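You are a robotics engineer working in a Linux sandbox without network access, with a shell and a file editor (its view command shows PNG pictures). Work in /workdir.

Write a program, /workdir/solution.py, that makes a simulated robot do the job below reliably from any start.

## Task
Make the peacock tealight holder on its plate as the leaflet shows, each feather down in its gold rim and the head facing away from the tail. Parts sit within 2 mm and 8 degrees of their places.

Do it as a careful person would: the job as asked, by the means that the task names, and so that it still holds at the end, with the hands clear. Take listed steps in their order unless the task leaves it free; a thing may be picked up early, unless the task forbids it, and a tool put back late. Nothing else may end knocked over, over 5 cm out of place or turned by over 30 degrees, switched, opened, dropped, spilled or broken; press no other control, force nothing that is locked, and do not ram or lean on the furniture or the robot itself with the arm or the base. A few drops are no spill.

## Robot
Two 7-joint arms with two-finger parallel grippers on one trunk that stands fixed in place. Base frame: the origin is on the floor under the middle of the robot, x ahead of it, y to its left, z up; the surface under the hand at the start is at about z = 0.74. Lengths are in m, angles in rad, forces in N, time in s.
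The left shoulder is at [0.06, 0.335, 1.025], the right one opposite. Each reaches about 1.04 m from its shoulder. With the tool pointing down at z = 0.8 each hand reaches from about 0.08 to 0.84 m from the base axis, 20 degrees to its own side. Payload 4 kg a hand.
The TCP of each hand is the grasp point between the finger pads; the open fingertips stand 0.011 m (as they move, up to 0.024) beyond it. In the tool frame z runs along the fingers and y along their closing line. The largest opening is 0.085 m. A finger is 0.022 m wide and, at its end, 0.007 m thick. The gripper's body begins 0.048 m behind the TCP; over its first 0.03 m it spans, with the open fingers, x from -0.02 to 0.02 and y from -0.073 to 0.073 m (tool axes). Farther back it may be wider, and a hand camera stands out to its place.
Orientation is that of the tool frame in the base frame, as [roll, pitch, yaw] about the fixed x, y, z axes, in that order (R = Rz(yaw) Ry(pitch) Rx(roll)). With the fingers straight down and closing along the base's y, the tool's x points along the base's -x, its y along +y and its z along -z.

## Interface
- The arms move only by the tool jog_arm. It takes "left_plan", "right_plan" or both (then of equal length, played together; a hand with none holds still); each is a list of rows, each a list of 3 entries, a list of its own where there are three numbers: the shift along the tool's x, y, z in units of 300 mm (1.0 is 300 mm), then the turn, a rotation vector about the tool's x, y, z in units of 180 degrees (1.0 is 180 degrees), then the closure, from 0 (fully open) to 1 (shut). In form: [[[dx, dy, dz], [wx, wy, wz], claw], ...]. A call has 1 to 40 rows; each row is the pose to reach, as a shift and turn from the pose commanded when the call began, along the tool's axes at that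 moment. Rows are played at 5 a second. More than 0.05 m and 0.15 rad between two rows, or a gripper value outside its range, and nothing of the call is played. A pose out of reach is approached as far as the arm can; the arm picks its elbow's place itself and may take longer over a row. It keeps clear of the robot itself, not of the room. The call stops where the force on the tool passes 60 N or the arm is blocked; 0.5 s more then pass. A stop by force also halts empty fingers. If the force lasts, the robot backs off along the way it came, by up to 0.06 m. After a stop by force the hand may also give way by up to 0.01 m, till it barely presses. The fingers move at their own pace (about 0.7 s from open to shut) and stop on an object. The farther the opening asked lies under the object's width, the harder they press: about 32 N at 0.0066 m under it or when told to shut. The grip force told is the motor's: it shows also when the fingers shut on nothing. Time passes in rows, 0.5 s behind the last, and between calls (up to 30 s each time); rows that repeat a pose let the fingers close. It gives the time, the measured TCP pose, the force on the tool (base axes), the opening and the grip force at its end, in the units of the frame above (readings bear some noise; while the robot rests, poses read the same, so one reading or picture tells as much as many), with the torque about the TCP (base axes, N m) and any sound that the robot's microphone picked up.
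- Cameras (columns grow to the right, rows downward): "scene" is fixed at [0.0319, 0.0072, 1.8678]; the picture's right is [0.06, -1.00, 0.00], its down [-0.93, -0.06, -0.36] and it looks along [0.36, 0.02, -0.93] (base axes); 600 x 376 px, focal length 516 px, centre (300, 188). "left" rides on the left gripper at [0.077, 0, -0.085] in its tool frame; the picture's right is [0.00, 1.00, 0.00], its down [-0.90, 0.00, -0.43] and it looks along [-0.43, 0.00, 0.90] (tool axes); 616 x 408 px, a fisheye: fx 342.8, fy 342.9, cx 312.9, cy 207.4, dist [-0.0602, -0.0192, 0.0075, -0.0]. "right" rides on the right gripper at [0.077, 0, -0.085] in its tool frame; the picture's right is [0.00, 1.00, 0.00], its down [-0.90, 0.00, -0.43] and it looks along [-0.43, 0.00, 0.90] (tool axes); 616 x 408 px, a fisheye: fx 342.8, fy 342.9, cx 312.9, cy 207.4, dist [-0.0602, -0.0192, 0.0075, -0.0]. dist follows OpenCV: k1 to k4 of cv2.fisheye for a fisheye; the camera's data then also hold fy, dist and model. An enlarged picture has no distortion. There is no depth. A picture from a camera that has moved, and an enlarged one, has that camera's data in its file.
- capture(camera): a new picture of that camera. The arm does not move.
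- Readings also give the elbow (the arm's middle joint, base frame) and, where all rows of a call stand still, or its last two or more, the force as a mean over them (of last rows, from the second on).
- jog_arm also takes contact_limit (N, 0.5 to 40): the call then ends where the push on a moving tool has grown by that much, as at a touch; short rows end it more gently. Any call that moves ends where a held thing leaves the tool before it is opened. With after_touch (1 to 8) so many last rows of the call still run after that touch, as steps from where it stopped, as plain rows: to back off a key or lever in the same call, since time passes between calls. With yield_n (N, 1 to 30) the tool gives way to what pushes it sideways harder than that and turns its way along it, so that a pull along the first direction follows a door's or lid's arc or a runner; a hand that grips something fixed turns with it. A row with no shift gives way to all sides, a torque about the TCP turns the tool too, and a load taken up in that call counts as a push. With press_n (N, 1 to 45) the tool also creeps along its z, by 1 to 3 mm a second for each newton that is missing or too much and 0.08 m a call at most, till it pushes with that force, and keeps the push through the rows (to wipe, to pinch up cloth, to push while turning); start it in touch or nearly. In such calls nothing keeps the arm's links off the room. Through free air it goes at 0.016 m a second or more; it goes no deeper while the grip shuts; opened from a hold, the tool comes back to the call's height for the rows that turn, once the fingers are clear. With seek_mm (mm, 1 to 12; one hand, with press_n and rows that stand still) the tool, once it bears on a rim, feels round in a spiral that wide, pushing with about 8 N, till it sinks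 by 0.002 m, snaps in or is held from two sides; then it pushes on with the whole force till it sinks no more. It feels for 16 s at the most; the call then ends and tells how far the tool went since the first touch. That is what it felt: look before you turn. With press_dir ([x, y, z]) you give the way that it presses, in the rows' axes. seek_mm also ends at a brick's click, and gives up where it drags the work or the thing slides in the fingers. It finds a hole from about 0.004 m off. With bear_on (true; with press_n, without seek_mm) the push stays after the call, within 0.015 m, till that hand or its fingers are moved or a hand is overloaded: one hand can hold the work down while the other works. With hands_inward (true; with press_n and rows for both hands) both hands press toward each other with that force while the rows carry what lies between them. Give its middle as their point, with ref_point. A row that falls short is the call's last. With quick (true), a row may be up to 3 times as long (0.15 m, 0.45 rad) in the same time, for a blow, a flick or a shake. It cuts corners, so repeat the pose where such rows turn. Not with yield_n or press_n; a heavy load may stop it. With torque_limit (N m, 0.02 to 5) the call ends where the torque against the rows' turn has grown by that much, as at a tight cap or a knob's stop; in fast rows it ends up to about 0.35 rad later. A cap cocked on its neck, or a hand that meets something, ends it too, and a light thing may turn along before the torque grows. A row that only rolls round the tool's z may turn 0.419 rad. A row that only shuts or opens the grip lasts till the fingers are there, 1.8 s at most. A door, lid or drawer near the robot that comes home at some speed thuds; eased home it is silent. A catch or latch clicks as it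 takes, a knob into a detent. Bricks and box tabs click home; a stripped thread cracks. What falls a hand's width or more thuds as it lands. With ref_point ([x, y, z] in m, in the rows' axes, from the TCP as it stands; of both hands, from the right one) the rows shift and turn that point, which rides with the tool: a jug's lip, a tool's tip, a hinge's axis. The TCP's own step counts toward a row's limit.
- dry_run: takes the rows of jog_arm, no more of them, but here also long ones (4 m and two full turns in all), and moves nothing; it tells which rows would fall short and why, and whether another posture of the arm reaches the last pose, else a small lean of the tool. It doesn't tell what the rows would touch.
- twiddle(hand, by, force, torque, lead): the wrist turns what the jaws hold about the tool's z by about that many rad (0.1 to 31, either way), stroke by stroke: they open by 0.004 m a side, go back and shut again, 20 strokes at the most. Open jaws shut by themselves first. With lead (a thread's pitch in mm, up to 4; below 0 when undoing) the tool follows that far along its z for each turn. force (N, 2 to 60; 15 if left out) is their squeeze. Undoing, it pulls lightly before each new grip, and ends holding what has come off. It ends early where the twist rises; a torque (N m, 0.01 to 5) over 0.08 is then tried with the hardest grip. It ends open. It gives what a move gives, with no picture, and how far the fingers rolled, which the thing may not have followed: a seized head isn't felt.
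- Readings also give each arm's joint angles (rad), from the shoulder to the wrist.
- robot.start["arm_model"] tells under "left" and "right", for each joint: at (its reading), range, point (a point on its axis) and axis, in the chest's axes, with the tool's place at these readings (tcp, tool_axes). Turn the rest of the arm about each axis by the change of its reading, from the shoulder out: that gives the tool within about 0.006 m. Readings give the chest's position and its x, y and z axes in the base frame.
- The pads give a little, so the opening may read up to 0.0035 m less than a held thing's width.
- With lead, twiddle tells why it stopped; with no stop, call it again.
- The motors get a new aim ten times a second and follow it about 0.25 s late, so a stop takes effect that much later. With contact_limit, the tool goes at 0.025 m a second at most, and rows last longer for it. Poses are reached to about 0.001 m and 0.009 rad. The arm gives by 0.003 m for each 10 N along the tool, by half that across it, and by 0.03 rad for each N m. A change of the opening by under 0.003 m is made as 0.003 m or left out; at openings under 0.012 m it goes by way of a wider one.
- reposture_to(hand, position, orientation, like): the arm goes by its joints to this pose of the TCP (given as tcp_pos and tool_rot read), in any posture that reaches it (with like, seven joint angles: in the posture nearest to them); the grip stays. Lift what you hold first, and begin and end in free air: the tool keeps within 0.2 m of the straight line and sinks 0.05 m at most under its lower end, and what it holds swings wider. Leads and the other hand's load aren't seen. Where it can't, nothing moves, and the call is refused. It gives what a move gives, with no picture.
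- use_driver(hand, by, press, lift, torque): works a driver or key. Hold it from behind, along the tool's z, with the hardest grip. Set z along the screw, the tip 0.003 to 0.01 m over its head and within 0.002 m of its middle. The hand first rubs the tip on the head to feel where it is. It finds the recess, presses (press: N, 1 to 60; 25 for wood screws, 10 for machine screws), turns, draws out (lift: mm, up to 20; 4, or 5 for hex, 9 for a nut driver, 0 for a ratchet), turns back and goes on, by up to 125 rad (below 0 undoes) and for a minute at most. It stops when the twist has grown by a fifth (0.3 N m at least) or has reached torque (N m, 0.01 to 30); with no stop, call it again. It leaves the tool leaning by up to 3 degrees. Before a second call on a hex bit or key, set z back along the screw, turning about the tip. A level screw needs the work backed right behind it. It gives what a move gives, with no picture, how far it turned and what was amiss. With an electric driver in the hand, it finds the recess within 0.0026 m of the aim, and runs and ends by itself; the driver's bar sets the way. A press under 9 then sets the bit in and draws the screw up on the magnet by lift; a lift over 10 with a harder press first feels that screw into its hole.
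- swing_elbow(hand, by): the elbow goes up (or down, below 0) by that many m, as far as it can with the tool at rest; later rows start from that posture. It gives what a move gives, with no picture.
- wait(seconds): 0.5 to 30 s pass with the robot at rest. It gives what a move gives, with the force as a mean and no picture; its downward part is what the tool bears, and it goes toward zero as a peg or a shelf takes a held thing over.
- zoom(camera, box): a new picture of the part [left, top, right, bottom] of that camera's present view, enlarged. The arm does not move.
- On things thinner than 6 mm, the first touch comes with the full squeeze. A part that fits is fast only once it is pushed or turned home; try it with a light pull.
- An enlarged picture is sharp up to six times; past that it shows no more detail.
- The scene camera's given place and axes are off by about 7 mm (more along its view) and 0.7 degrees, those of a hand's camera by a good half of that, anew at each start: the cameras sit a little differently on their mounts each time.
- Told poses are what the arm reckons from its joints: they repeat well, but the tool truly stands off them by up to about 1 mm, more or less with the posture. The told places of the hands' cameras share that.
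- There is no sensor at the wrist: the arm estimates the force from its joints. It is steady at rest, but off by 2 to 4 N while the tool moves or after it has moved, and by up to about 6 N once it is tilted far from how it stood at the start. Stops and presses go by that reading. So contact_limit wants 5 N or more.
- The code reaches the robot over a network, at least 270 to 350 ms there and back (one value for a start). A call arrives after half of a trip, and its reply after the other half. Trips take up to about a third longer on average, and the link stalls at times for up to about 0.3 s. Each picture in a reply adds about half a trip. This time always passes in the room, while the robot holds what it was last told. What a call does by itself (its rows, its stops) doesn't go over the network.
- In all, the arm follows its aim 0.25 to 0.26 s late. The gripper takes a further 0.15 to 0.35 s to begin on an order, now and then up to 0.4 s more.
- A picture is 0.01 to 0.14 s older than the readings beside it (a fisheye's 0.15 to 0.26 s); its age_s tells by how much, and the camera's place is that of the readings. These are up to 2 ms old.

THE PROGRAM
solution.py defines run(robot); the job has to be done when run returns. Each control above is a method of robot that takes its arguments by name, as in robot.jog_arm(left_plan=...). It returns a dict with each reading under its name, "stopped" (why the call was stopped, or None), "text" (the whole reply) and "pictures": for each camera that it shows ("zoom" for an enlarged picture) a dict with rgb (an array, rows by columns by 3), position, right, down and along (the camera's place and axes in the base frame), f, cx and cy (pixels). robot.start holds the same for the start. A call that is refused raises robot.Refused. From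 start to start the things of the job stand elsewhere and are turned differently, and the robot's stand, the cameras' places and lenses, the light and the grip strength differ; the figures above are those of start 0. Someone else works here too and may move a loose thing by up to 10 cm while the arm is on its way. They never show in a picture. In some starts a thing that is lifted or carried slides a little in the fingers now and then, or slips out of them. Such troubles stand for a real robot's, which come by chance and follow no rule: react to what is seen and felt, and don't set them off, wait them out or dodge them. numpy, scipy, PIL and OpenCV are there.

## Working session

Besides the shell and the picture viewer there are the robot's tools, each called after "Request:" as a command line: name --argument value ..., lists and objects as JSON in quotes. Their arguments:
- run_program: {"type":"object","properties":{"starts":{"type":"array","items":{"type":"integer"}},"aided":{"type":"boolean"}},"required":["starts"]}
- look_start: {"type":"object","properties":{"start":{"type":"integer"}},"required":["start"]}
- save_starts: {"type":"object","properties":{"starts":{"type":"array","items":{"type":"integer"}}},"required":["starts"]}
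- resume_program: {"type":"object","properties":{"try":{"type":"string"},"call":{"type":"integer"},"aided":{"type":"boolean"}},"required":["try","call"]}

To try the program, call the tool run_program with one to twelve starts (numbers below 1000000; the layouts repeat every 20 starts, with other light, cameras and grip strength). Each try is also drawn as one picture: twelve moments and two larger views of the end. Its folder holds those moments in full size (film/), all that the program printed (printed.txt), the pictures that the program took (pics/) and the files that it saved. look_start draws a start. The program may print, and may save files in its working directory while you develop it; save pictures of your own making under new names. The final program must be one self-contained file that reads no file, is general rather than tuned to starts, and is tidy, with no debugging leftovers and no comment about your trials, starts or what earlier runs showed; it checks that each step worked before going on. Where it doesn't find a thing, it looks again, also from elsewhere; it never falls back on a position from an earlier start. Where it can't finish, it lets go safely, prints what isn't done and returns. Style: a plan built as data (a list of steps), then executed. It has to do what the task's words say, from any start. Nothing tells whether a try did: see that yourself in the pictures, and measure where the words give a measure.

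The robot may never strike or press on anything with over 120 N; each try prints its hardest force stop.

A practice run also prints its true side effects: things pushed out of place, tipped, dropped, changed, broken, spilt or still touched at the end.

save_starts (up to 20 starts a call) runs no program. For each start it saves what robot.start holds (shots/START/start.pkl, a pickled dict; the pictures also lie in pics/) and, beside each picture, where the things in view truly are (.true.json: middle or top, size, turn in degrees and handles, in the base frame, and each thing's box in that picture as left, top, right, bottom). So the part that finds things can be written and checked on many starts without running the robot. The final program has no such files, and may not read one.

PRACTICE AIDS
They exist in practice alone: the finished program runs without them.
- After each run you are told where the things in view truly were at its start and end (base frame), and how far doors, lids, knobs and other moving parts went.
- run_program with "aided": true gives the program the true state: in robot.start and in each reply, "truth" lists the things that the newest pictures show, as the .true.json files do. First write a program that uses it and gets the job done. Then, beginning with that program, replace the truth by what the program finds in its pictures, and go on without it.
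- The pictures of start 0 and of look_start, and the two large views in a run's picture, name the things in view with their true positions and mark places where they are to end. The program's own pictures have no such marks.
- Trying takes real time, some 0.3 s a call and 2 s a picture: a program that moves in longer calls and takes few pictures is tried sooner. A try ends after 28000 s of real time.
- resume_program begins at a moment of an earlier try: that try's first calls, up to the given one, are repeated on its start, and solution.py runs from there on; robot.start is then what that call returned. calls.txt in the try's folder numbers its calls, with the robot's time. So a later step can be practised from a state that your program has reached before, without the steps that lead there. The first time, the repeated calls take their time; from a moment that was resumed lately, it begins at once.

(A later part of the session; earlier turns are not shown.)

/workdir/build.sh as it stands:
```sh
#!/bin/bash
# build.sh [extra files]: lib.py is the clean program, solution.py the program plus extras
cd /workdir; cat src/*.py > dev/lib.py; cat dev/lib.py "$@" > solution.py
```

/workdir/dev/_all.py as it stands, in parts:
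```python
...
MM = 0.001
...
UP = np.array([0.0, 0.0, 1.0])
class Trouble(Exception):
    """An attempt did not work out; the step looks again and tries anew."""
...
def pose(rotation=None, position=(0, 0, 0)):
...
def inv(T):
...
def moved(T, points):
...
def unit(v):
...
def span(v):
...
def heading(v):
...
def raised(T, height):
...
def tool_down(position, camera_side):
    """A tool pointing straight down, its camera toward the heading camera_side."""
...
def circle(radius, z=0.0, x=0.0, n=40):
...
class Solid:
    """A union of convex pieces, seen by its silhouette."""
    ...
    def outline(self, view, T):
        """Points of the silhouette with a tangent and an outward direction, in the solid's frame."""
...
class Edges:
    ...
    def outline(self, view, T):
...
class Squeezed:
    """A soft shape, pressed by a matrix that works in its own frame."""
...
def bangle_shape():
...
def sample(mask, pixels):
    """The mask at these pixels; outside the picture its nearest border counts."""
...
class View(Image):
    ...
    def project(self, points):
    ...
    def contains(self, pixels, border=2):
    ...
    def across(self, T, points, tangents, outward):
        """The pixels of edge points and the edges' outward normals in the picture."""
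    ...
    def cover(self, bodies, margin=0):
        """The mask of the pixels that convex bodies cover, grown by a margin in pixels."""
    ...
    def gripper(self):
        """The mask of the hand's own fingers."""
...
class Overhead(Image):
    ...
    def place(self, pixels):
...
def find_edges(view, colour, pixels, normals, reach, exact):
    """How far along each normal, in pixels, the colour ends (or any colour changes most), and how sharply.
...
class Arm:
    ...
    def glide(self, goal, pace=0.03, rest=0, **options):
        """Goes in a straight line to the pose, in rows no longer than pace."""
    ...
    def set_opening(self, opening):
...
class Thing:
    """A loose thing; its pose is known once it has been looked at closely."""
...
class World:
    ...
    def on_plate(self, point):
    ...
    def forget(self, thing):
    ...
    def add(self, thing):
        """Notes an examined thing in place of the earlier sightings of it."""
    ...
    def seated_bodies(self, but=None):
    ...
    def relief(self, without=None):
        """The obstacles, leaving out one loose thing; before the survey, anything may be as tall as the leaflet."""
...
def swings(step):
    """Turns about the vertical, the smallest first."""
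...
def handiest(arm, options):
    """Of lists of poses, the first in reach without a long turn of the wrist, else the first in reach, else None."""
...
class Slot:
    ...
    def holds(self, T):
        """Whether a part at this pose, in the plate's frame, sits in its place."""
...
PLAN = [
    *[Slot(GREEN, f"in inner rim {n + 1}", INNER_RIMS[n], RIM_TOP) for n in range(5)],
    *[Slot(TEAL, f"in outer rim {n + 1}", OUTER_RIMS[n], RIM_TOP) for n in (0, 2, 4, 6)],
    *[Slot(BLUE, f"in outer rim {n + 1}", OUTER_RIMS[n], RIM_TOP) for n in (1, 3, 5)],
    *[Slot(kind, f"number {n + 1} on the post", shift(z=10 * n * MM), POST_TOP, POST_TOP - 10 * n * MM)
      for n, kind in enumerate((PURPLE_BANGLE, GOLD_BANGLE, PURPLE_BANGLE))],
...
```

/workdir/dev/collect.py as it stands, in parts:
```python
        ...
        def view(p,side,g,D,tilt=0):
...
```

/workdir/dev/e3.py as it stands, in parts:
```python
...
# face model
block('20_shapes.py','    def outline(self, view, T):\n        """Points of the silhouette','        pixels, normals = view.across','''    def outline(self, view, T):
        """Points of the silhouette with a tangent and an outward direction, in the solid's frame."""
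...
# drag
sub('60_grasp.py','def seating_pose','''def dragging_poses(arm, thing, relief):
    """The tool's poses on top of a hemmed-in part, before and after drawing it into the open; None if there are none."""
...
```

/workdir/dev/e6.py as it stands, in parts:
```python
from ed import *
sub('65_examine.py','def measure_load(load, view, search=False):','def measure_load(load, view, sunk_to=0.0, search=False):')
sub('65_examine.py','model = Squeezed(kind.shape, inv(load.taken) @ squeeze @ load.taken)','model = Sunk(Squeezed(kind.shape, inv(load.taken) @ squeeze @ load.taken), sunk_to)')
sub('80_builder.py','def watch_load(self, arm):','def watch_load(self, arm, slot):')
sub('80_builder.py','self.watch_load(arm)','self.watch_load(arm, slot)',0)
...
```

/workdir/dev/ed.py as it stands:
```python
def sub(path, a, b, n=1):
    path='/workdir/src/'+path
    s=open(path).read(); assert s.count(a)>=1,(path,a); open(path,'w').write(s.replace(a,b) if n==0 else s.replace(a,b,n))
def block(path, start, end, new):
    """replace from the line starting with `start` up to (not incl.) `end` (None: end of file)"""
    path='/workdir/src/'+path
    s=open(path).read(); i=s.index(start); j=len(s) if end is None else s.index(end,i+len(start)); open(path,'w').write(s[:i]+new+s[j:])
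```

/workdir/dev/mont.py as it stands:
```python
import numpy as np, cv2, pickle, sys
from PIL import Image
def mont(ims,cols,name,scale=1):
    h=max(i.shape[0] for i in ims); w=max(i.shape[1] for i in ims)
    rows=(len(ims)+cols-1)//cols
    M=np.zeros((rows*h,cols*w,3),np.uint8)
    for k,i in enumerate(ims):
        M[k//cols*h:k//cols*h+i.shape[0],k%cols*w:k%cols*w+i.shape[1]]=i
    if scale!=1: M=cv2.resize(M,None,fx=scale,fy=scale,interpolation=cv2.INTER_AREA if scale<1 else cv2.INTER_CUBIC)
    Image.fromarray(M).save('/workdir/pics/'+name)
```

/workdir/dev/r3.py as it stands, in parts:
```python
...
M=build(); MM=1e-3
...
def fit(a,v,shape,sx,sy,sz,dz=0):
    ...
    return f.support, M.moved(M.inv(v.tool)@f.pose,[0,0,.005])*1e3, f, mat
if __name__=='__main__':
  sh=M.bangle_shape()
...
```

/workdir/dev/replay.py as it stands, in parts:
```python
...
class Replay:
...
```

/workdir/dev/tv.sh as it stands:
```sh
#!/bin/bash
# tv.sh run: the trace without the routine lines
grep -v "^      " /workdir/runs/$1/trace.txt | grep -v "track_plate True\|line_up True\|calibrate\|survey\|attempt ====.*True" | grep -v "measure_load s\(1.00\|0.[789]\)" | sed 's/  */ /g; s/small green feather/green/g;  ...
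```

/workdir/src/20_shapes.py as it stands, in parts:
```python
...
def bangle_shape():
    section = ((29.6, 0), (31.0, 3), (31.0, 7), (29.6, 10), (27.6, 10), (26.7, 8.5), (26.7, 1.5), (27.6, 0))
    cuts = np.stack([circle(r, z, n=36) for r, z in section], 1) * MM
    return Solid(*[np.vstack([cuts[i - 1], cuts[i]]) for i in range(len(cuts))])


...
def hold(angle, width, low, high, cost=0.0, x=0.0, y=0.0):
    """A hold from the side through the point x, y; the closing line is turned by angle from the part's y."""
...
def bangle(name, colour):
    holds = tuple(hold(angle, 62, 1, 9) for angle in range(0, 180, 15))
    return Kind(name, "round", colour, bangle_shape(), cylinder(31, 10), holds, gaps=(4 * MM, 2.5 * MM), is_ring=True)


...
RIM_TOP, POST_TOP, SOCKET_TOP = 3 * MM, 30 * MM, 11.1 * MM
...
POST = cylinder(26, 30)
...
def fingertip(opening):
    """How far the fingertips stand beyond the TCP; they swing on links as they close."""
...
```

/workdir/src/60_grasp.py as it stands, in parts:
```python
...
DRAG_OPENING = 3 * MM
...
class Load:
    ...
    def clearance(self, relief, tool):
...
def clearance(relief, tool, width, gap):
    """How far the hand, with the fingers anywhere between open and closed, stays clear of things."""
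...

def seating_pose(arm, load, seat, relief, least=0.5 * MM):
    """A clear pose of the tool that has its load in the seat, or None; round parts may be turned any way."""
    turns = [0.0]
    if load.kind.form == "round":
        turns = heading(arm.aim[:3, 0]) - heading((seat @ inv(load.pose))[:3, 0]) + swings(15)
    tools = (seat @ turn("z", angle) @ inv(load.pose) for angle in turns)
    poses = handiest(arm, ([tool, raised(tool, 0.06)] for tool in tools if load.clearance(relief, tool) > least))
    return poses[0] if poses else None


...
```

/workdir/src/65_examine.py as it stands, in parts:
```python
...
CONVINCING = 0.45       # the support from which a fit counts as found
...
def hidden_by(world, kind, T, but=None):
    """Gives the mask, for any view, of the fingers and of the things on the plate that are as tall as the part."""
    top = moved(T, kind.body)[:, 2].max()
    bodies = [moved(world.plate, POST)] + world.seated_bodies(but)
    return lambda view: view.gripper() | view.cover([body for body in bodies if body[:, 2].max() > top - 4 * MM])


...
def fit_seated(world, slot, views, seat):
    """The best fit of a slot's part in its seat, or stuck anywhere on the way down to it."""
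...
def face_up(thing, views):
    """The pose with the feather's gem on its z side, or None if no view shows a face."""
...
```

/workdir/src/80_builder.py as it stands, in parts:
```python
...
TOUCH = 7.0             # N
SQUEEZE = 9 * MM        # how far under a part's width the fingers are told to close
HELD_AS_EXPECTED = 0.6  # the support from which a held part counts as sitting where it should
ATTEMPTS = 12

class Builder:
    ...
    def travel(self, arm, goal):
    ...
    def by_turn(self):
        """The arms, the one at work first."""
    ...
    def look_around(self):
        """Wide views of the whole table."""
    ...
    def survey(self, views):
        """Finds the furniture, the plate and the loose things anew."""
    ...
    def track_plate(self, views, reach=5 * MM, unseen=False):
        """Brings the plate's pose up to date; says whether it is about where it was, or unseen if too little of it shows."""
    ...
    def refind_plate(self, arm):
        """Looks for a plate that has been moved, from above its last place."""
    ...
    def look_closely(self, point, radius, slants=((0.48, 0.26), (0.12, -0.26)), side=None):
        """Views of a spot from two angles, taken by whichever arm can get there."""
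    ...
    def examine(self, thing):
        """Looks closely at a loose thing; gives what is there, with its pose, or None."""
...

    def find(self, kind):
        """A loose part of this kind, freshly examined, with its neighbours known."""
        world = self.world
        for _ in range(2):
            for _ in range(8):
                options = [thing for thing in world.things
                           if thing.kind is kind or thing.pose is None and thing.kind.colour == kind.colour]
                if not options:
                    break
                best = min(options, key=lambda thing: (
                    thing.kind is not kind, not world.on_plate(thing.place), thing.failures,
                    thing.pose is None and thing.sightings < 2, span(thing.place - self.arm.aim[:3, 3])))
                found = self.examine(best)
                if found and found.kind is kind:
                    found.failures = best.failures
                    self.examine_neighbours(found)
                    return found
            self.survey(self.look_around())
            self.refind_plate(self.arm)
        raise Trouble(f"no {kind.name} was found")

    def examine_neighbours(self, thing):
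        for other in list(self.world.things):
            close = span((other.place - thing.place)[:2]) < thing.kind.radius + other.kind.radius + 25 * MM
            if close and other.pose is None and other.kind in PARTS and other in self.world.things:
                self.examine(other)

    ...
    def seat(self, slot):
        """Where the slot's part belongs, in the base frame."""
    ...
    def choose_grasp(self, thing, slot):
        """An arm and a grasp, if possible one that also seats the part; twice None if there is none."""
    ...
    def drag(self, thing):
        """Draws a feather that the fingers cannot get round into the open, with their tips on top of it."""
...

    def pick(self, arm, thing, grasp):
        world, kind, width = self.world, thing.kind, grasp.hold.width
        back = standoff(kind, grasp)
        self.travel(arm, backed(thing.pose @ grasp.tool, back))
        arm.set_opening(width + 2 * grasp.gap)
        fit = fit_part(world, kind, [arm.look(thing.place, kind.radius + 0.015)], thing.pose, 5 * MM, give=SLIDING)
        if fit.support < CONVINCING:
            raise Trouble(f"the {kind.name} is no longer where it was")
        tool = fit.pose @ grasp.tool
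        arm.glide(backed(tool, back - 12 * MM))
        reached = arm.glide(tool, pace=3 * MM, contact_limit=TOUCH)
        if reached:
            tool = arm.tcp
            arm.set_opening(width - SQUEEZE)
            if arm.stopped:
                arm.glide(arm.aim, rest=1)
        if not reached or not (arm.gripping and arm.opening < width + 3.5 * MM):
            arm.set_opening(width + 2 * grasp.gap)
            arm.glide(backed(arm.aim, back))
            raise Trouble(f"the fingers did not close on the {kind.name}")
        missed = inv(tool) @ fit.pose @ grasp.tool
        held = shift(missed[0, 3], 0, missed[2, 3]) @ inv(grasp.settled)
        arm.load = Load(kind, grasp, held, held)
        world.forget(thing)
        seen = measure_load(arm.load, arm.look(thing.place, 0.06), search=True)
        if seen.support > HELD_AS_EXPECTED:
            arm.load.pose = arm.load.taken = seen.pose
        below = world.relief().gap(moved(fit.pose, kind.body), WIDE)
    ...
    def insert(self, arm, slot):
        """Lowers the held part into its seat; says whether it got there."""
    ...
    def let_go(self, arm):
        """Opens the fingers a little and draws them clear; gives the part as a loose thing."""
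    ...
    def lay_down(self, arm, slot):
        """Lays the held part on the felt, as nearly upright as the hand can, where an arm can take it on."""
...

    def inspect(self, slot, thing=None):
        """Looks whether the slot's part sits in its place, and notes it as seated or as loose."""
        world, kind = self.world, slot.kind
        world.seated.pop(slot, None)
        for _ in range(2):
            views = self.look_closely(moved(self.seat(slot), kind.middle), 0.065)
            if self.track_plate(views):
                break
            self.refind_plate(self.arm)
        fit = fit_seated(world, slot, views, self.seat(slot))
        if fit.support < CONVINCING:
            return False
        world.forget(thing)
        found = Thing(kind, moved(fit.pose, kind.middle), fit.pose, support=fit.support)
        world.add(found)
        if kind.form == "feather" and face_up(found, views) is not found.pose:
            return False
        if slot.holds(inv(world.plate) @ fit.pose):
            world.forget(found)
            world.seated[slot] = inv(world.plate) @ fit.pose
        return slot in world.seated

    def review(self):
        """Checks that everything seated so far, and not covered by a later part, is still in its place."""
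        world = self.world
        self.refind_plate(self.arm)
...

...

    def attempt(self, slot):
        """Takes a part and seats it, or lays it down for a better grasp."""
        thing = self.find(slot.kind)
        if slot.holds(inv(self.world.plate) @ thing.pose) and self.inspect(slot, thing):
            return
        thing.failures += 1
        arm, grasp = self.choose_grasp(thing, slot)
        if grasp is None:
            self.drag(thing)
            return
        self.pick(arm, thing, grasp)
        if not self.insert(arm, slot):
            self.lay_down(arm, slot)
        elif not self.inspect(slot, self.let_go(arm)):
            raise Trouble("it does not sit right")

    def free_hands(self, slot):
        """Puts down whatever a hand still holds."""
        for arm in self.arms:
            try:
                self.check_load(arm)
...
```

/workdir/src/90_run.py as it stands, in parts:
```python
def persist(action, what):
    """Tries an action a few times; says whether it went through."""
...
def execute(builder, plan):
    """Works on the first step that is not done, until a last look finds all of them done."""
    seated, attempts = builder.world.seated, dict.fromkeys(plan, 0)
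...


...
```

View /workdir/pics/m.png

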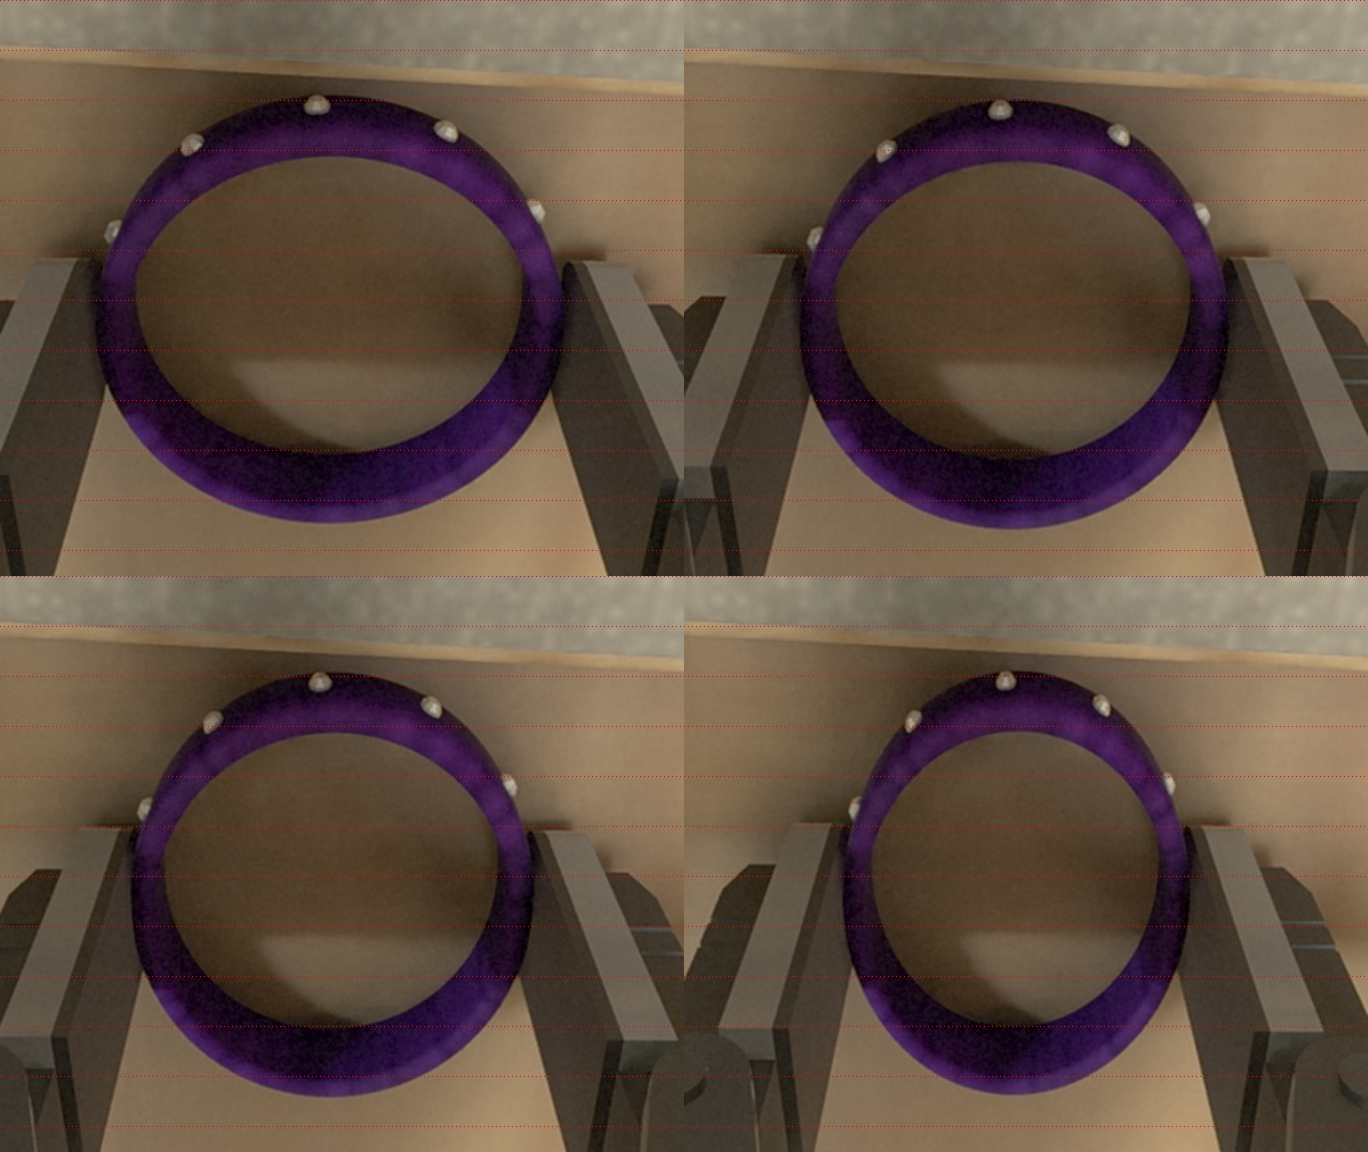

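```bash
cd /workdir/dev; cat > r5.py <<'E'
from rec import *
from scipy.spatial.transform import Rotation as Ro
import collections
out=collections.defaultdict(list)
for run in ('016_start1','016_start2','016_start4','015_start1','015_start2'):
    R=Replay(run); L=R.log
    for i,(n,k,r) in enumerate(L):
        if n!='jog_arm' or isinstance(r,str) or isinstance(L[i-1][2],str): continue
        side='left' if 'left_plan' in k else 'right'
        p=L[i-1][2]
        if side+'_gripper_force' in p and side+'_gripper_force' in r and (p[side+'_gripper_force'] or 0)<1<(r[side+'_gripper_force'] or 0) and p[side+'_gripper_width']-r[side+'_gripper_width']>0.002:
            Rm=Ro.from_euler('xyz',p[side+'_tool_rot']).as_matrix()
            d=Rm.T@(np.array(r[side+'_tcp_pos'])-p[side+'_tcp_pos'])*1e3
            out[round(r[side+'_gripper_width']*1e3/4)*4].append(np.r_[d,Rm.T@(np.array(r[side+'_wrist_force'])-p[side+'_wrist_force'])])
np.set_printoptions(precision=2,suppress=True)
for w in sorted(out): print(w,len(out[w]),np.mean(out[w],0),np.std(out[w],0))
E
python r5.py
cat > r6.py <<'E'
from r3 import *
from scipy.optimize import minimize
def shape(ri,a,b,ro,p,h=10):
    # inner wall ri between a and h-a, top at ri+b, outer superellipse
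    t=np.linspace(0,np.pi,9); c,s=np.cos(t),np.sin(t)
    sec=[(ri+b+(ro-ri-b)*abs(si)**(2/p), 5-h/2*np.sign(ci)*abs(ci)**(2/p)) for ci,si in zip(c,s)]+[(ri,5+h/2-a),(ri,5-h/2+a)]
    cuts=np.stack([M.circle(r,z,n=36) for r,z in sec],1)*MM
    return M.Solid(*[np.vstack([cuts[i-1],cuts[i]]) for i in range(36)])
def resid(a,v,sh,sy,dz):
    s,mid,f,mat=fit(a,v,sh,1,sy,1,dz)
    model=M.Squeezed(sh,mat); o=model.outline(v,f.pose); px,ac=v.across(f.pose,*o)
    ok=v.contains(px,5)&~M.sample(v.gripper(),px)
    off,sharp=M.find_edges(v,'any',px[ok],ac[ok],1.0*MM/v.cell,True)
    P=o[0][ok]*1e3; Pm=M.moved(M.inv(mat),o[0][ok])*1e3
    r=np.hypot(Pm[:,0],Pm[:,1]); ang=np.degrees(np.abs(np.arctan2(Pm[:,1],Pm[:,0])))
    outer=(ac[ok]*(px[ok]-v.project(M.moved(f.pose,[0,0,.005])))).sum(1)>0
    return s,mid,np.c_[outer,ang,off*v.cell*1e3][sharp>0.12]
def report(sh,sy,dz=0.85e-3):
    rs=[resid(a,v,sh,sy,dz) for a,v in S]; D=np.vstack([r[2] for r in rs])
    print('s %.2f'%np.mean([r[0] for r in rs]),np.mean([r[1] for r in rs],0).round(2).tolist())
    for o in (1,0): print('   outer' if o else '   inner',' '.join('%5.2f'%np.median(D[(D[:,0]==o)&(D[:,1]>=lo)&(D[:,1]<lo+20),2]) if ((D[:,0]==o)&(D[:,1]>=lo)&(D[:,1]<lo+20)).sum()>5 else '  -  ' for lo in range(0,180,20)))
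if __name__=='__main__':
    report(M.bangle_shape(),1); report(M.bangle_shape(),0.985)
    report(shape(26.5,1.0,1.0,31,2.5),0.985)
    report(shape(26.5,0.5,1.0,31,2.0),0.985)
E
python r6.py
```

```text
12 12 [ 0.04 -0.02 -0.25 -0.06  0.01 -0.09] [0.09 0.1  0.12 0.62 0.32 0.88]
16 23 [-0.03 -0.01 -0.05  0.08 -0.01  0.01] [0.1  0.11 0.23 0.21 0.1  0.18]
24 32 [-0.08  0.02 -0.13  0.02 -0.04  0.08] [0.26 0.18 0.28 0.18 0.41 0.35]
56 15 [-0.01 -0.04 -0.73 -0.13 -0.01 -1.72] [0.19 0.28 0.32 0.29 0.44 0.92]
60 5 [ 0.01  0.24 -1.15  0.75  1.12 -1.88] [0.24 0.43 0.17 0.6  0.75 0.47]
s 0.69 [0.19, -0.07, 17.12]
   outer  0.28  0.15 -0.14 -0.14   -    0.19  0.16  0.12  0.11
   inner  0.27  0.13 -0.03 -0.05  0.07  0.30  0.30  0.23  0.13
s 0.71 [0.29, 0.01, 17.12]
   outer  0.22  0.15 -0.02  0.03   -    0.44  0.43  0.34  0.21
   inner  0.33  0.11 -0.12 -0.21 -0.14  0.03  0.09  0.08  0.09
s 0.59 [0.49, -0.0, 17.12]
   outer  0.11  0.08 -0.03  0.18   -    0.44  0.54  0.62  0.73
   inner  0.08 -0.08 -0.25 -0.32 -0.31 -0.25 -0.21 -0.11 -0.05
s 0.52 [0.79, -0.15, 17.12]
   outer  0.02  0.02 -0.12 -0.02   -    0.40  0.43  0.48  0.63
   inner  0.20 -0.04 -0.22 -0.34 -0.45 -0.52 -0.60 -0.58 -0.57
```

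```bash
cd /workdir/dev; cat > r7.py <<'E'
from r6 import *
def octa(r1,r2,ro,c,ri,a,e=0):
    sec=((r2,-e),(ro,c),(ro,10-c),(r2,10+e),(r1,10+e),(ri,10-a),(ri,a),(r1,-e))
    cuts=np.stack([M.circle(r,z,n=48) for r,z in sec],1)*MM
    return M.Solid(*[np.vstack([cuts[i-1],cuts[i]]) for i in range(48)])
for p,sy in (((27.4,29.9,31.1,3,26.5,1.5),0.99),((27.3,30.0,31.1,2.5,26.6,1.3),0.99),((27.3,30.0,31.1,2.5,26.6,1.3),1.0),((27.4,29.8,31.1,3,26.6,1.3,0.15),0.992)):
    print(p,sy); report(octa(*p),sy)
E
python r7.py
```

```text
(27.4, 29.9, 31.1, 3, 26.5, 1.5) 0.99
s 0.79 [0.25, -0.01, 17.12]
   outer  0.02  0.06 -0.13 -0.22   -    0.20  0.12  0.05 -0.04
   inner  0.19 -0.04 -0.24 -0.32 -0.15 -0.00  0.04  0.01 -0.00
(27.3, 30.0, 31.1, 2.5, 26.6, 1.3) 0.99
s 0.81 [0.18, -0.03, 17.12]
   outer -0.02 -0.01 -0.17 -0.18   -    0.10  0.05 -0.07 -0.15
   inner  0.10 -0.07 -0.21 -0.28 -0.13 -0.04 -0.01 -0.03 -0.01
(27.3, 30.0, 31.1, 2.5, 26.6, 1.3) 1.0
s 0.79 [0.16, -0.04, 17.12]
   outer  0.01 -0.03 -0.32 -0.42   -   -0.06 -0.10 -0.11 -0.12
   inner  0.09 -0.02 -0.09 -0.18 -0.01  0.09  0.08  0.00 -0.02
(27.4, 29.8, 31.1, 3, 26.6, 1.3, 0.15) 0.992
s 0.80 [0.23, -0.03, 17.12]
   outer  0.06  0.06 -0.18 -0.22   -    0.13  0.07 -0.02 -0.09
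   inner  0.16 -0.01 -0.16 -0.20 -0.07  0.03  0.03 -0.06 -0.09
```

```bash
cd /workdir/dev; cat > p1.py <<'E'
from ed import *
sub('20_shapes.py','''((29.6, 0), (31.0, 3), (31.0, 7), (29.6, 10), (27.6, 10), (26.7, 8.5), (26.7, 1.5), (27.6, 0))
    cuts = np.stack([circle(r, z, n=36)''','''((30.0, 0), (31.1, 2.5), (31.1, 7.5), (30.0, 10), (27.3, 10), (26.6, 8.7), (26.6, 1.3), (27.3, 0))
    cuts = np.stack([circle(r, z, n=40)''')
sub('20_shapes.py','hold(angle, 62, 1, 9)','hold(angle, 62.4, 1, 9)')
sub('80_builder.py','''            tool = arm.tcp
            arm.set_opening(width - SQUEEZE)''','''            arm.set_opening(width - SQUEEZE)''')
sub('80_builder.py','missed = inv(tool) @ fit.pose @ grasp.tool','missed = inv(arm.tcp) @ fit.pose @ grasp.tool')
sub('65_examine.py','''    """Gives the mask, for any view, of the fingers and of the things on the plate that are as tall as the part."""
    top = moved(T, kind.body)[:, 2].max()
    bodies = [moved(world.plate, POST)] + world.seated_bodies(but)
    return lambda view: view.gripper() | view.cover([body for body in bodies if body[:, 2].max() > top - 4 * MM])''',
'''    """Gives the mask, for any view, of the fingers and of the things on the plate that are tall enough to hide the part."""
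    heights = moved(T, kind.body)[:, 2]
    level = heights.min() + 4 * MM if kind.is_ring else heights.max() - 4 * MM
    bodies = [moved(world.plate, POST)] + world.seated_bodies(but)
    return lambda view: view.gripper() | view.cover([body for body in bodies if body[:, 2].max() > level])''')
sub('60_grasp.py','''def seating_pose(''','''def nudging_poses(arm, thing, plate, relief):
    """The tool's poses within a bangle that has caught on the post, before and after pushing its high side outward."""
    high, height = unit(-thing.pose[:3, 2] * (1, 1, 0)), POST_TOP + 2 * MM + fingertip(DRAG_OPENING)
    ends = (np.r_[thing.place[:2], plate[2, 3] + height], plate[:3, 3] + UP * height + 15.5 * MM * high)
    options = ([tool_down(end, heading(high) + swing) for end in ends] for swing in swings(90))
    return handiest(arm, (poses for poses in options if all(clearance(relief, T, DRAG_OPENING, 0) > 0 for T in poses)))


def seating_pose(''')
block('80_builder.py','    def find(self, kind):','    def examine_neighbours','''    def find(self, slot):
        """A part for the slot, freshly looked at, with its neighbours known; it may turn out to be seated already."""
        world, kind = self.world, slot.kind
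        for _ in range(2):
            for _ in range(8):
                options = [thing for thing in world.things
                           if thing.kind is kind or thing.pose is None and thing.kind.colour == kind.colour]
                if not options:
                    break
                best = min(options, key=lambda thing: (
                    thing.kind is not kind, not world.on_plate(thing.place), thing.failures,
                    thing.pose is None and thing.sightings < 2, span(thing.place - self.arm.aim[:3, 3])))
                found = self.is_at(slot, best) and self.inspect(slot, best) or self.examine(best)
                if found and found.kind is kind:
                    found.failures = best.failures
                    self.examine_neighbours(found)
                    return found
            self.survey(self.look_around())
            self.refind_plate(self.arm)
        raise Trouble(f"no {kind.name} was found")

    def is_at(self, slot, thing):
        return span((thing.place - moved(self.seat(slot), slot.kind.middle))[:2]) < 0.8 * slot.kind.radius

''')
sub('80_builder.py','''    def pick(self, arm, thing, grasp):''','''    def nudge(self, thing):
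        """Frees a bangle that has caught on the post's edge; gripped there, it would clamp the post."""
        for arm in self.by_turn():
            poses = nudging_poses(arm, thing, self.world.plate, self.world.relief(without=thing))
            if poses:
                self.travel(arm, raised(poses[0], 0.03))
                arm.set_opening(DRAG_OPENING)
                if arm.glide(poses[0], pace=3 * MM, contact_limit=TOUCH):
                    arm.glide(poses[1], pace=1 * MM, rest=2, contact_limit=TOUCH)
                    arm.glide(poses[0], pace=4 * MM)
                arm.glide(raised(arm.aim, 0.03), pace=0.01)
                return
        raise Trouble(f"the {thing.kind.name} on the post cannot be reached")

    def pick(self, arm, thing, grasp):''')
block('80_builder.py','    def inspect(self, slot, thing=None):','    def review','''    def inspect(self, slot, thing=None):
        """Looks at the slot; gives the part that is there, if any, and notes it as seated or as loose."""
        world, kind = self.world, slot.kind
        world.seated.pop(slot, None)
        for _ in range(2):
            views = self.look_closely(moved(self.seat(slot), kind.middle), 0.065)
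            if self.track_plate(views):
                break
            self.refind_plate(self.arm)
        fit = fit_seated(world, slot, views, self.seat(slot))
        found = Thing(kind, moved(fit.pose, kind.middle), fit.pose, support=fit.support)
        if fit.support > CONVINCING and kind.form == "feather":
            found.pose = face_up(found, views)
        if fit.support <= CONVINCING or found.pose is None:
            return None
        world.forget(thing)
        world.add(found)
        if slot.holds(inv(world.plate) @ found.pose):
            world.forget(found)
            world.seated[slot] = inv(world.plate) @ found.pose
        return found

''')
block('80_builder.py','    def attempt(self, slot):','    def free_hands','''    def attempt(self, slot):
        """Takes a part and seats it, or does what makes that possible in the next attempt."""
        thing = self.find(slot)
        if slot in self.world.seated:
            return
        if slot.kind.is_ring and self.is_at(slot, thing):
            self.nudge(thing)
            return
        thing.failures += 1
        arm, grasp = self.choose_grasp(thing, slot)
        if grasp is None:
            self.drag(thing)
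            return
        self.pick(arm, thing, grasp)
        if self.insert(arm, slot):
            self.let_go(arm)
        else:
            self.lay_down(arm, slot)

''')
sub('90_run.py','"""Works on','"""Works on')
sub('80_builder.py','ATTEMPTS = 12','ATTEMPTS = 16')
E
python p1.py; cd ..; sed -i "s|wrap(Builder, 'inspect', lambda r, b, s, t=None: f\"{s}: {r} \" + (str(rpy(inv(s.seat)@b.world.seated\[s\])) if r else '')|wrap(Builder, 'nudge', lambda r, b, t: th(t))\nwrap(Builder, 'inspect', lambda r, b, s, t=None: f\"{s}: {s in b.world.seated} \" + (str(rpy(inv(b.world.plate@s.seat)@r.pose)) if r else 'NONE')|" dev/trace.py; grep -n "nudge\|'inspect'" dev/trace.py | cut -c1-200
cat > dev/short.py <<'E'
PLAN[:] = PLAN[12:]
ATTEMPTS = 6
def execute(builder, plan):
    for slot in plan:
        for _ in range(ATTEMPTS):
            try: builder.attempt(slot)
            except Trouble as trouble:
                print(f"{slot}: {trouble}"); builder.free_hands(slot)
            if slot in builder.world.seated: break
        else:
            if slot.kind.form == 'round': return
    persist(builder.review, 'review')
E
./build.sh dev/trace.py dev/short.py; python -c "import solution"; dev/tv.sh 016_start4 150 | awk -F'[][ ]+' '$2>=150' | head -40
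```

```text
63:wrap(Builder, 'nudge', lambda r, b, t: th(t))
64:wrap(Builder, 'inspect', lambda r, b, s, t=None: f"{s}: {s in b.world.seated} " + (str(rpy(inv(b.world.plate@s.seat)@r.pose)) if r else 'NONE') + ' ' + ' '.join('%.2f' % f.support for _, f in LAST)
[ 154 330] insert True off [ 0.2 -0. 0.4 0.5 -0.1 -0.8] force [ 1.9 -0.8 0.6] 
[ 161 339] inspect green in inner rim 3: True [ 0.7 -0.2 -1. -0.6 0.2 -0.4] 0.84 0.79 0.88 0.88 0.93 0.93 
[ 166 345] examine right green [285.9 195.6 747.5] s0.80 n7 -> green [ 286.5 198.7 740.5 -0. 0. -127. ] s0.89 n1 mid [284.3 195.7 745.5] 
[ 166 345] choose_grasp none 
[ 169 355] STOPPED jog_arm stopped in row 15 (right hand): the force on the tool changed by as much as was asked; the commanded pose now lies on the r
[ 171 360] STOPPED jog_arm stopped in row 3 (right hand): the held thing left the tool; the commanded pose is now the measured one
[ 171 360] drag green [ 261.5 198.7 740.5 -0. 0. -127. ] s0.89 n1 
[ 171 360] attempt ==== green in inner rim 4 False 
[ 180 386] examine left green [609.1 208.9 747. ] s0.80 n5 -> green [603.2 214.7 748. -90.2 25.3 -94.3] s0.91 n1 mid [608.8 210.9 746.4] 
[ 180 386] choose_grasp left w12 gap3.5 lean90 cost34.3 [-14. -23.5 11.9 102. 0. 143.2] tool [ 615.3 216.4 775.2 -167.8 11.5 85.9] 
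[ 188 401] pick opening 11.2 F 14.1 load [-13.1 -28.8 6.8 91.3 9.4 154.9] 
[ 188 401] insert False off [-236.1 -130.7 15.2 -98.8 11.7 34.8] force [-1.5 2.7 -1.9] 
[ 188 401] route left 4 legs 
[ 197 426] lay_down green [466.7 161.6 759.4] s0.80 n2 
[ 197 426] attempt ==== green in inner rim 4 False 
[ 206 451] examine left green [466.7 161.6 759.4] s0.80 n2 -> green [462.1 165.5 758.9 -89.1 25.1 -52.9] s0.87 n1 mid [468.8 166.3 757.4] 
[ 206 451] choose_grasp right w12 gap3.5 lean90 cost26.8 [-20.9 -13.4 6. 90. 0. 123.2] tool [458.7 179.5 780. 179.1 31.7 126.2] 
[ 217 480] pick opening 11.6 F 13.7 load [-21.4 -12.9 -2.4 70.7 12.7 121. ] 
[ 217 480] insert False off [ -95.1 -179.8 19.2 -99.2 23.5 65. ] force [ 2.9 -1.4 -1.4] 
[ 223 495] lay_down green [467.6 160.8 762.4] s0.80 n2 
[ 223 495] attempt ==== green in inner rim 4 False 
[ 231 512] examine right green [467.6 160.8 762.4] s0.80 n2 -> green [463.6 166.6 758.7 -89.9 26.2 -66.4] s0.93 n1 mid [470.4 165.9 757. ] 
[ 231 512] choose_grasp left w12 gap3.5 lean90 cost26.7 [-20.9 -13.4 6. -90. 0. -56.8] tool [ 464. 180.7 779.9 -179.9 -30.6 -66.4] 
[ 241 538] pick opening 11.2 F 14.5 load [-19.1 -1.4 6.3 -91.4 -0.9 -68.1] 
[ 241 538] insert False off [ -98.4 -177.7 26.9 -87.6 37.3 76.6] force [-0.2 2.5 -2.6] 
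[ 249 562] lay_down green [466. 159.5 766.3] s0.80 n2 
[ 249 562] attempt ==== green in inner rim 4 False 
[ 257 579] examine left green [466. 159.5 766.3] s0.80 n2 -> green [463.5 169.2 758.4 -90. 24.9 -40. ] s0.96 n1 mid [469.9 171.6 756.9] 
[ 257 579] choose_grasp right w12 gap3.5 lean90 cost26.8 [-20.9 -13.4 6. 90. 0. 123.2] tool [ 457.1 182.4 779.4 -179.9 32. 140.1] 
[ 267 609] pick opening 11.6 F 14.2 load [ 1.7 -14.9 5.6 95.8 -4.8 122.9] 
[ 267 609] insert False off [ -93.2 -200.5 25.1 -87.6 25. 111.1] force [-0.4 -2.2 -0.3] 
[ 273 625] lay_down green [467. 161.2 774.9] s0.80 n2 
[ 273 625] attempt ==== green in inner rim 4 False 
[ 282 642] examine right green [467. 161.2 774.9] s0.80 n2 -> green [475.8 153.4 758.5 -90.1 25.5 -71.7] s0.97 n1 mid [482.4 152.1 756.9] 
[ 282 642] choose_grasp left w12 gap3.5 lean90 cost26.8 [-20.9 -13.4 6. -90. 0. -56.8] tool [477.4 167.8 779.6 179.9 -31.3 -71.7] 
[ 292 667] pick opening 11.6 F 16.2 load [-20.8 -8. 4.7 -86.3 1.2 -62.1] 
[ 292 667] insert False off [ -99.7 -160.5 23.1 -94.3 30.7 67. ] force [1. 4.3 0.2] 
[ 292 667] route left 4 legs 
[ 301 692] lay_down green [466.6 160. 763.3] s0.80 n2 
[ 301 692] attempt ==== green in inner rim 4 False 
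```

```bash
cd /workdir/dev; cat > p2.py <<'E'
from ed import *
sub('80_builder.py','''        if self.insert(arm, slot):
            self.let_go(arm)
        else:
            self.lay_down(arm, slot)
''','''        if self.insert(arm, slot):
            self.inspect(slot, self.let_go(arm))
        else:
            self.lay_down(arm, slot)
''')
sub('80_builder.py','''                    found.failures = best.failures
                    self.examine_neighbours(found)
''','''                    found.failures = best.failures
''')
sub('80_builder.py','''        thing.failures += 1
''','''        self.examine_neighbours(thing)
        thing.failures += 1
''')
sub('80_builder.py','freshly looked at, with its neighbours known; it','freshly looked at; it')
E
python p2.py; cd ..; ./build.sh dev/trace.py dev/short.py; python -c "import solution"
```

```text
(no output)
```

Request:
run_program --starts '[1,2,11]' --aided true

```text
start 1: the program ran to its end; ended at 600 s after 290 calls; force stops 0; side effects: none; picture: runs/017_start1/film.png
truly, at the start (base frame, m): peacock plate middle [0.413, -0.175, 0.772], turned -90.0 degrees; purple silk bangle middle [0.242, -0.163, 0.754], turned 149.0 degrees; gold silk bangle middle [0.254, -0.282, 0.756], turned -10.0 degrees; purple silk bangle middle [0.451, -0.538, 0.752], turned 149.0 degrees; candle cup middle [0.339, -0.377, 0.761], turned -124.0 degrees; tealight middle [0.58, -0.436, 0.748], turned -164.0 degrees; peacock head middle [0.392, -0.45, 0.791], turned -142.0 degrees; large teal feather middle [0.532, 0.006, 0.757], turned 38.0 degrees; large blue feather middle [0.559, 0.069, 0.749], turned -110.0 degrees; large teal feather middle [0.488, 0.096, 0.757], turned -75.0 degrees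; large blue feather middle [0.406, -0.006, 0.757], turned 142.0 degrees; large teal feather middle [0.423, 0.221, 0.746], turned -50.0 degrees; large blue feather middle [0.278, 0.222, 0.746], turned 111.0 degrees; large teal feather middle [0.266, -0.01, 0.757], turned 82.0 degrees; small green feather middle [0.339, 0.011, 0.757], turned 131.0 degrees; small green feather middle [0.34, 0.076, 0.757], turned 11.0 degrees
truly, at the end (base frame, m): peacock plate middle [0.421, -0.175, 0.772], turned -90.0 degrees; purple silk bangle middle [0.404, -0.176, 0.788], turned 151.0 degrees; gold silk bangle middle [0.404, -0.176, 0.778], turned -11.0 degrees; purple silk bangle middle [0.404, -0.175, 0.768], turned 148.0 degrees; candle cup middle [0.404, -0.176, 0.794], turned -124.0 degrees; tealight middle [0.403, -0.176, 0.806], turned -164.0 degrees; peacock head middle [0.338, -0.176, 0.803], turned -89.0 degrees; large teal feather middle [0.532, 0.006, 0.757], turned 38.0 degrees; large blue feather middle [0.559, 0.07, 0.749], turned -110.0 degrees; large teal feather middle [0.488, 0.096, 0.757], turned -75.0 degrees; large blue feather middle [0.406, -0.006, 0.757], turned 142.0 degrees; large teal feather middle [0.423, 0.221, 0.746], turned -50.0 degrees; large blue feather middle [0.278, 0.222, 0.746], turned 111.0 degrees; large teal feather middle [0.266, -0.01, 0.757], turned 82.0 degrees; small green feather middle [0.339, 0.011, 0.757], turned 131.0 degrees; small green feather middle [0.34, 0.076, 0.757], turned 11.0 degrees
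tealight in the cup: the tealight is no longer where it was
The peacock tealight holder is finished.
calls 290 sim 599 cpu 38 real 344

start 2: the program ran to its end; ended at 569 s after 279 calls; force stops 0; side effects: none; picture: runs/017_start2/film.png
truly, at the start (base frame, m): peacock plate middle [0.513, -0.025, 0.772], turned -90.0 degrees; purple silk bangle middle [0.354, -0.208, 0.756], turned 90.0 degrees; gold silk bangle middle [0.354, -0.325, 0.756], turned 33.0 degrees; purple silk bangle middle [0.495, -0.315, 0.756], turned -90.0 degrees; candle cup middle [0.507, -0.235, 0.761], turned 178.0 degrees; tealight middle [0.57, -0.241, 0.759], turned -122.0 degrees; peacock head middle [0.553, -0.388, 0.78], turned 57.0 degrees; large teal feather middle [0.594, 0.154, 0.757], turned -17.0 degrees; large blue feather middle [0.616, 0.224, 0.757], turned -74.0 degrees; large teal feather middle [0.507, 0.275, 0.757], turned -103.0 degrees; large blue feather middle [0.673, 0.278, 0.746], turned 62.0 degrees; large teal feather middle [0.426, 0.273, 0.757], turned -118.0 degrees; large blue feather middle [0.401, 0.369, 0.746], turned -141.0 degrees; large teal feather middle [0.453, 0.203, 0.757], turned 91.0 degrees; small green feather middle [0.336, 0.017, 0.746], turned -102.0 degrees; small green feather middle [0.354, -0.044, 0.757], turned -116.0 degrees
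truly, at the end (base frame, m): peacock plate middle [0.523, -0.025, 0.772], turned -90.0 degrees; purple silk bangle middle [0.505, -0.025, 0.788], turned 91.0 degrees; gold silk bangle middle [0.506, -0.025, 0.778], turned 34.0 degrees; purple silk bangle middle [0.505, -0.025, 0.768], turned -87.0 degrees; candle cup middle [0.505, -0.025, 0.794], turned 178.0 degrees; tealight middle [0.505, -0.024, 0.806], turned -123.0 degrees; peacock head middle [0.439, -0.024, 0.803], turned -91.0 degrees; large teal feather middle [0.594, 0.154, 0.757], turned -17.0 degrees; large blue feather middle [0.616, 0.224, 0.757], turned -75.0 degrees; large teal feather middle [0.507, 0.275, 0.757], turned -103.0 degrees; large blue feather middle [0.673, 0.278, 0.746], turned 62.0 degrees; large teal feather middle [0.426, 0.273, 0.757], turned -118.0 degrees; large blue feather middle [0.401, 0.369, 0.746], turned -141.0 degrees; large teal feather middle [0.453, 0.203, 0.757], turned 91.0 degrees; small green feather middle [0.336, 0.017, 0.746], turned -102.0 degrees; small green feather middle [0.354, -0.044, 0.757], turned -116.0 degrees
The peacock tealight holder is finished.
calls 279 sim 569 cpu 37 real 329

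start 11: the program ran to its end; ended at 753 s after 379 calls; force stops 0; side effects: none; picture: runs/017_start11/film.png
truly, at the start (base frame, m): peacock plate middle [0.463, -0.075, 0.772], turned -90.0 degrees; purple silk bangle middle [0.296, -0.069, 0.756], turned -109.0 degrees; gold silk bangle middle [0.364, -0.428, 0.754], turned -79.0 degrees; purple silk bangle middle [0.459, -0.347, 0.756], turned 83.0 degrees; candle cup middle [0.329, -0.347, 0.761], turned -161.0 degrees; tealight middle [0.599, -0.338, 0.756], turned 34.0 degrees; peacock head middle [0.581, -0.469, 0.75], turned -147.0 degrees; large teal feather middle [0.556, 0.178, 0.757], turned 69.0 degrees; large blue feather middle [0.641, 0.191, 0.746], turned -124.0 degrees; large teal feather middle [0.494, 0.25, 0.757], turned 117.0 degrees; large blue feather middle [0.452, 0.105, 0.757], turned 85.0 degrees; large teal feather middle [0.37, 0.196, 0.757], turned 117.0 degrees; large blue feather middle [0.442, 0.314, 0.746], turned 141.0 degrees; large teal feather middle [0.286, 0.064, 0.752], turned -154.0 degrees; small green feather middle [0.452, 0.174, 0.757], turned 143.0 degrees; small green feather middle [0.272, 0.223, 0.746], turned -101.0 degrees
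truly, at the end (base frame, m): peacock plate middle [0.464, -0.076, 0.772], turned -90.0 degrees; purple silk bangle middle [0.446, -0.077, 0.768], turned -105.0 degrees; gold silk bangle middle [0.446, -0.077, 0.778], turned -82.0 degrees; purple silk bangle middle [0.446, -0.076, 0.788], turned 82.0 degrees; candle cup middle [0.446, -0.076, 0.794], turned -160.0 degrees; tealight middle [0.446, -0.076, 0.806], turned 15.0 degrees; peacock head middle [0.38, -0.076, 0.803], turned -90.0 degrees; large teal feather middle [0.556, 0.178, 0.757], turned 69.0 degrees; large blue feather middle [0.641, 0.191, 0.746], turned -124.0 degrees; large teal feather middle [0.494, 0.25, 0.757], turned 117.0 degrees; large blue feather middle [0.452, 0.105, 0.757], turned 85.0 degrees; large teal feather middle [0.37, 0.196, 0.757], turned 117.0 degrees; large blue feather middle [0.442, 0.314, 0.746], turned 141.0 degrees; large teal feather middle [0.285, 0.065, 0.752], turned -154.0 degrees; small green feather middle [0.452, 0.174, 0.757], turned 143.0 degrees; small green feather middle [0.272, 0.223, 0.746], turned -101.0 degrees
tealight in the cup: the tealight has moved in the fingers
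tealight in the cup: the tealight is no longer where it was
The peacock tealight holder is finished.
calls 379 sim 753 cpu 45 real 448
```

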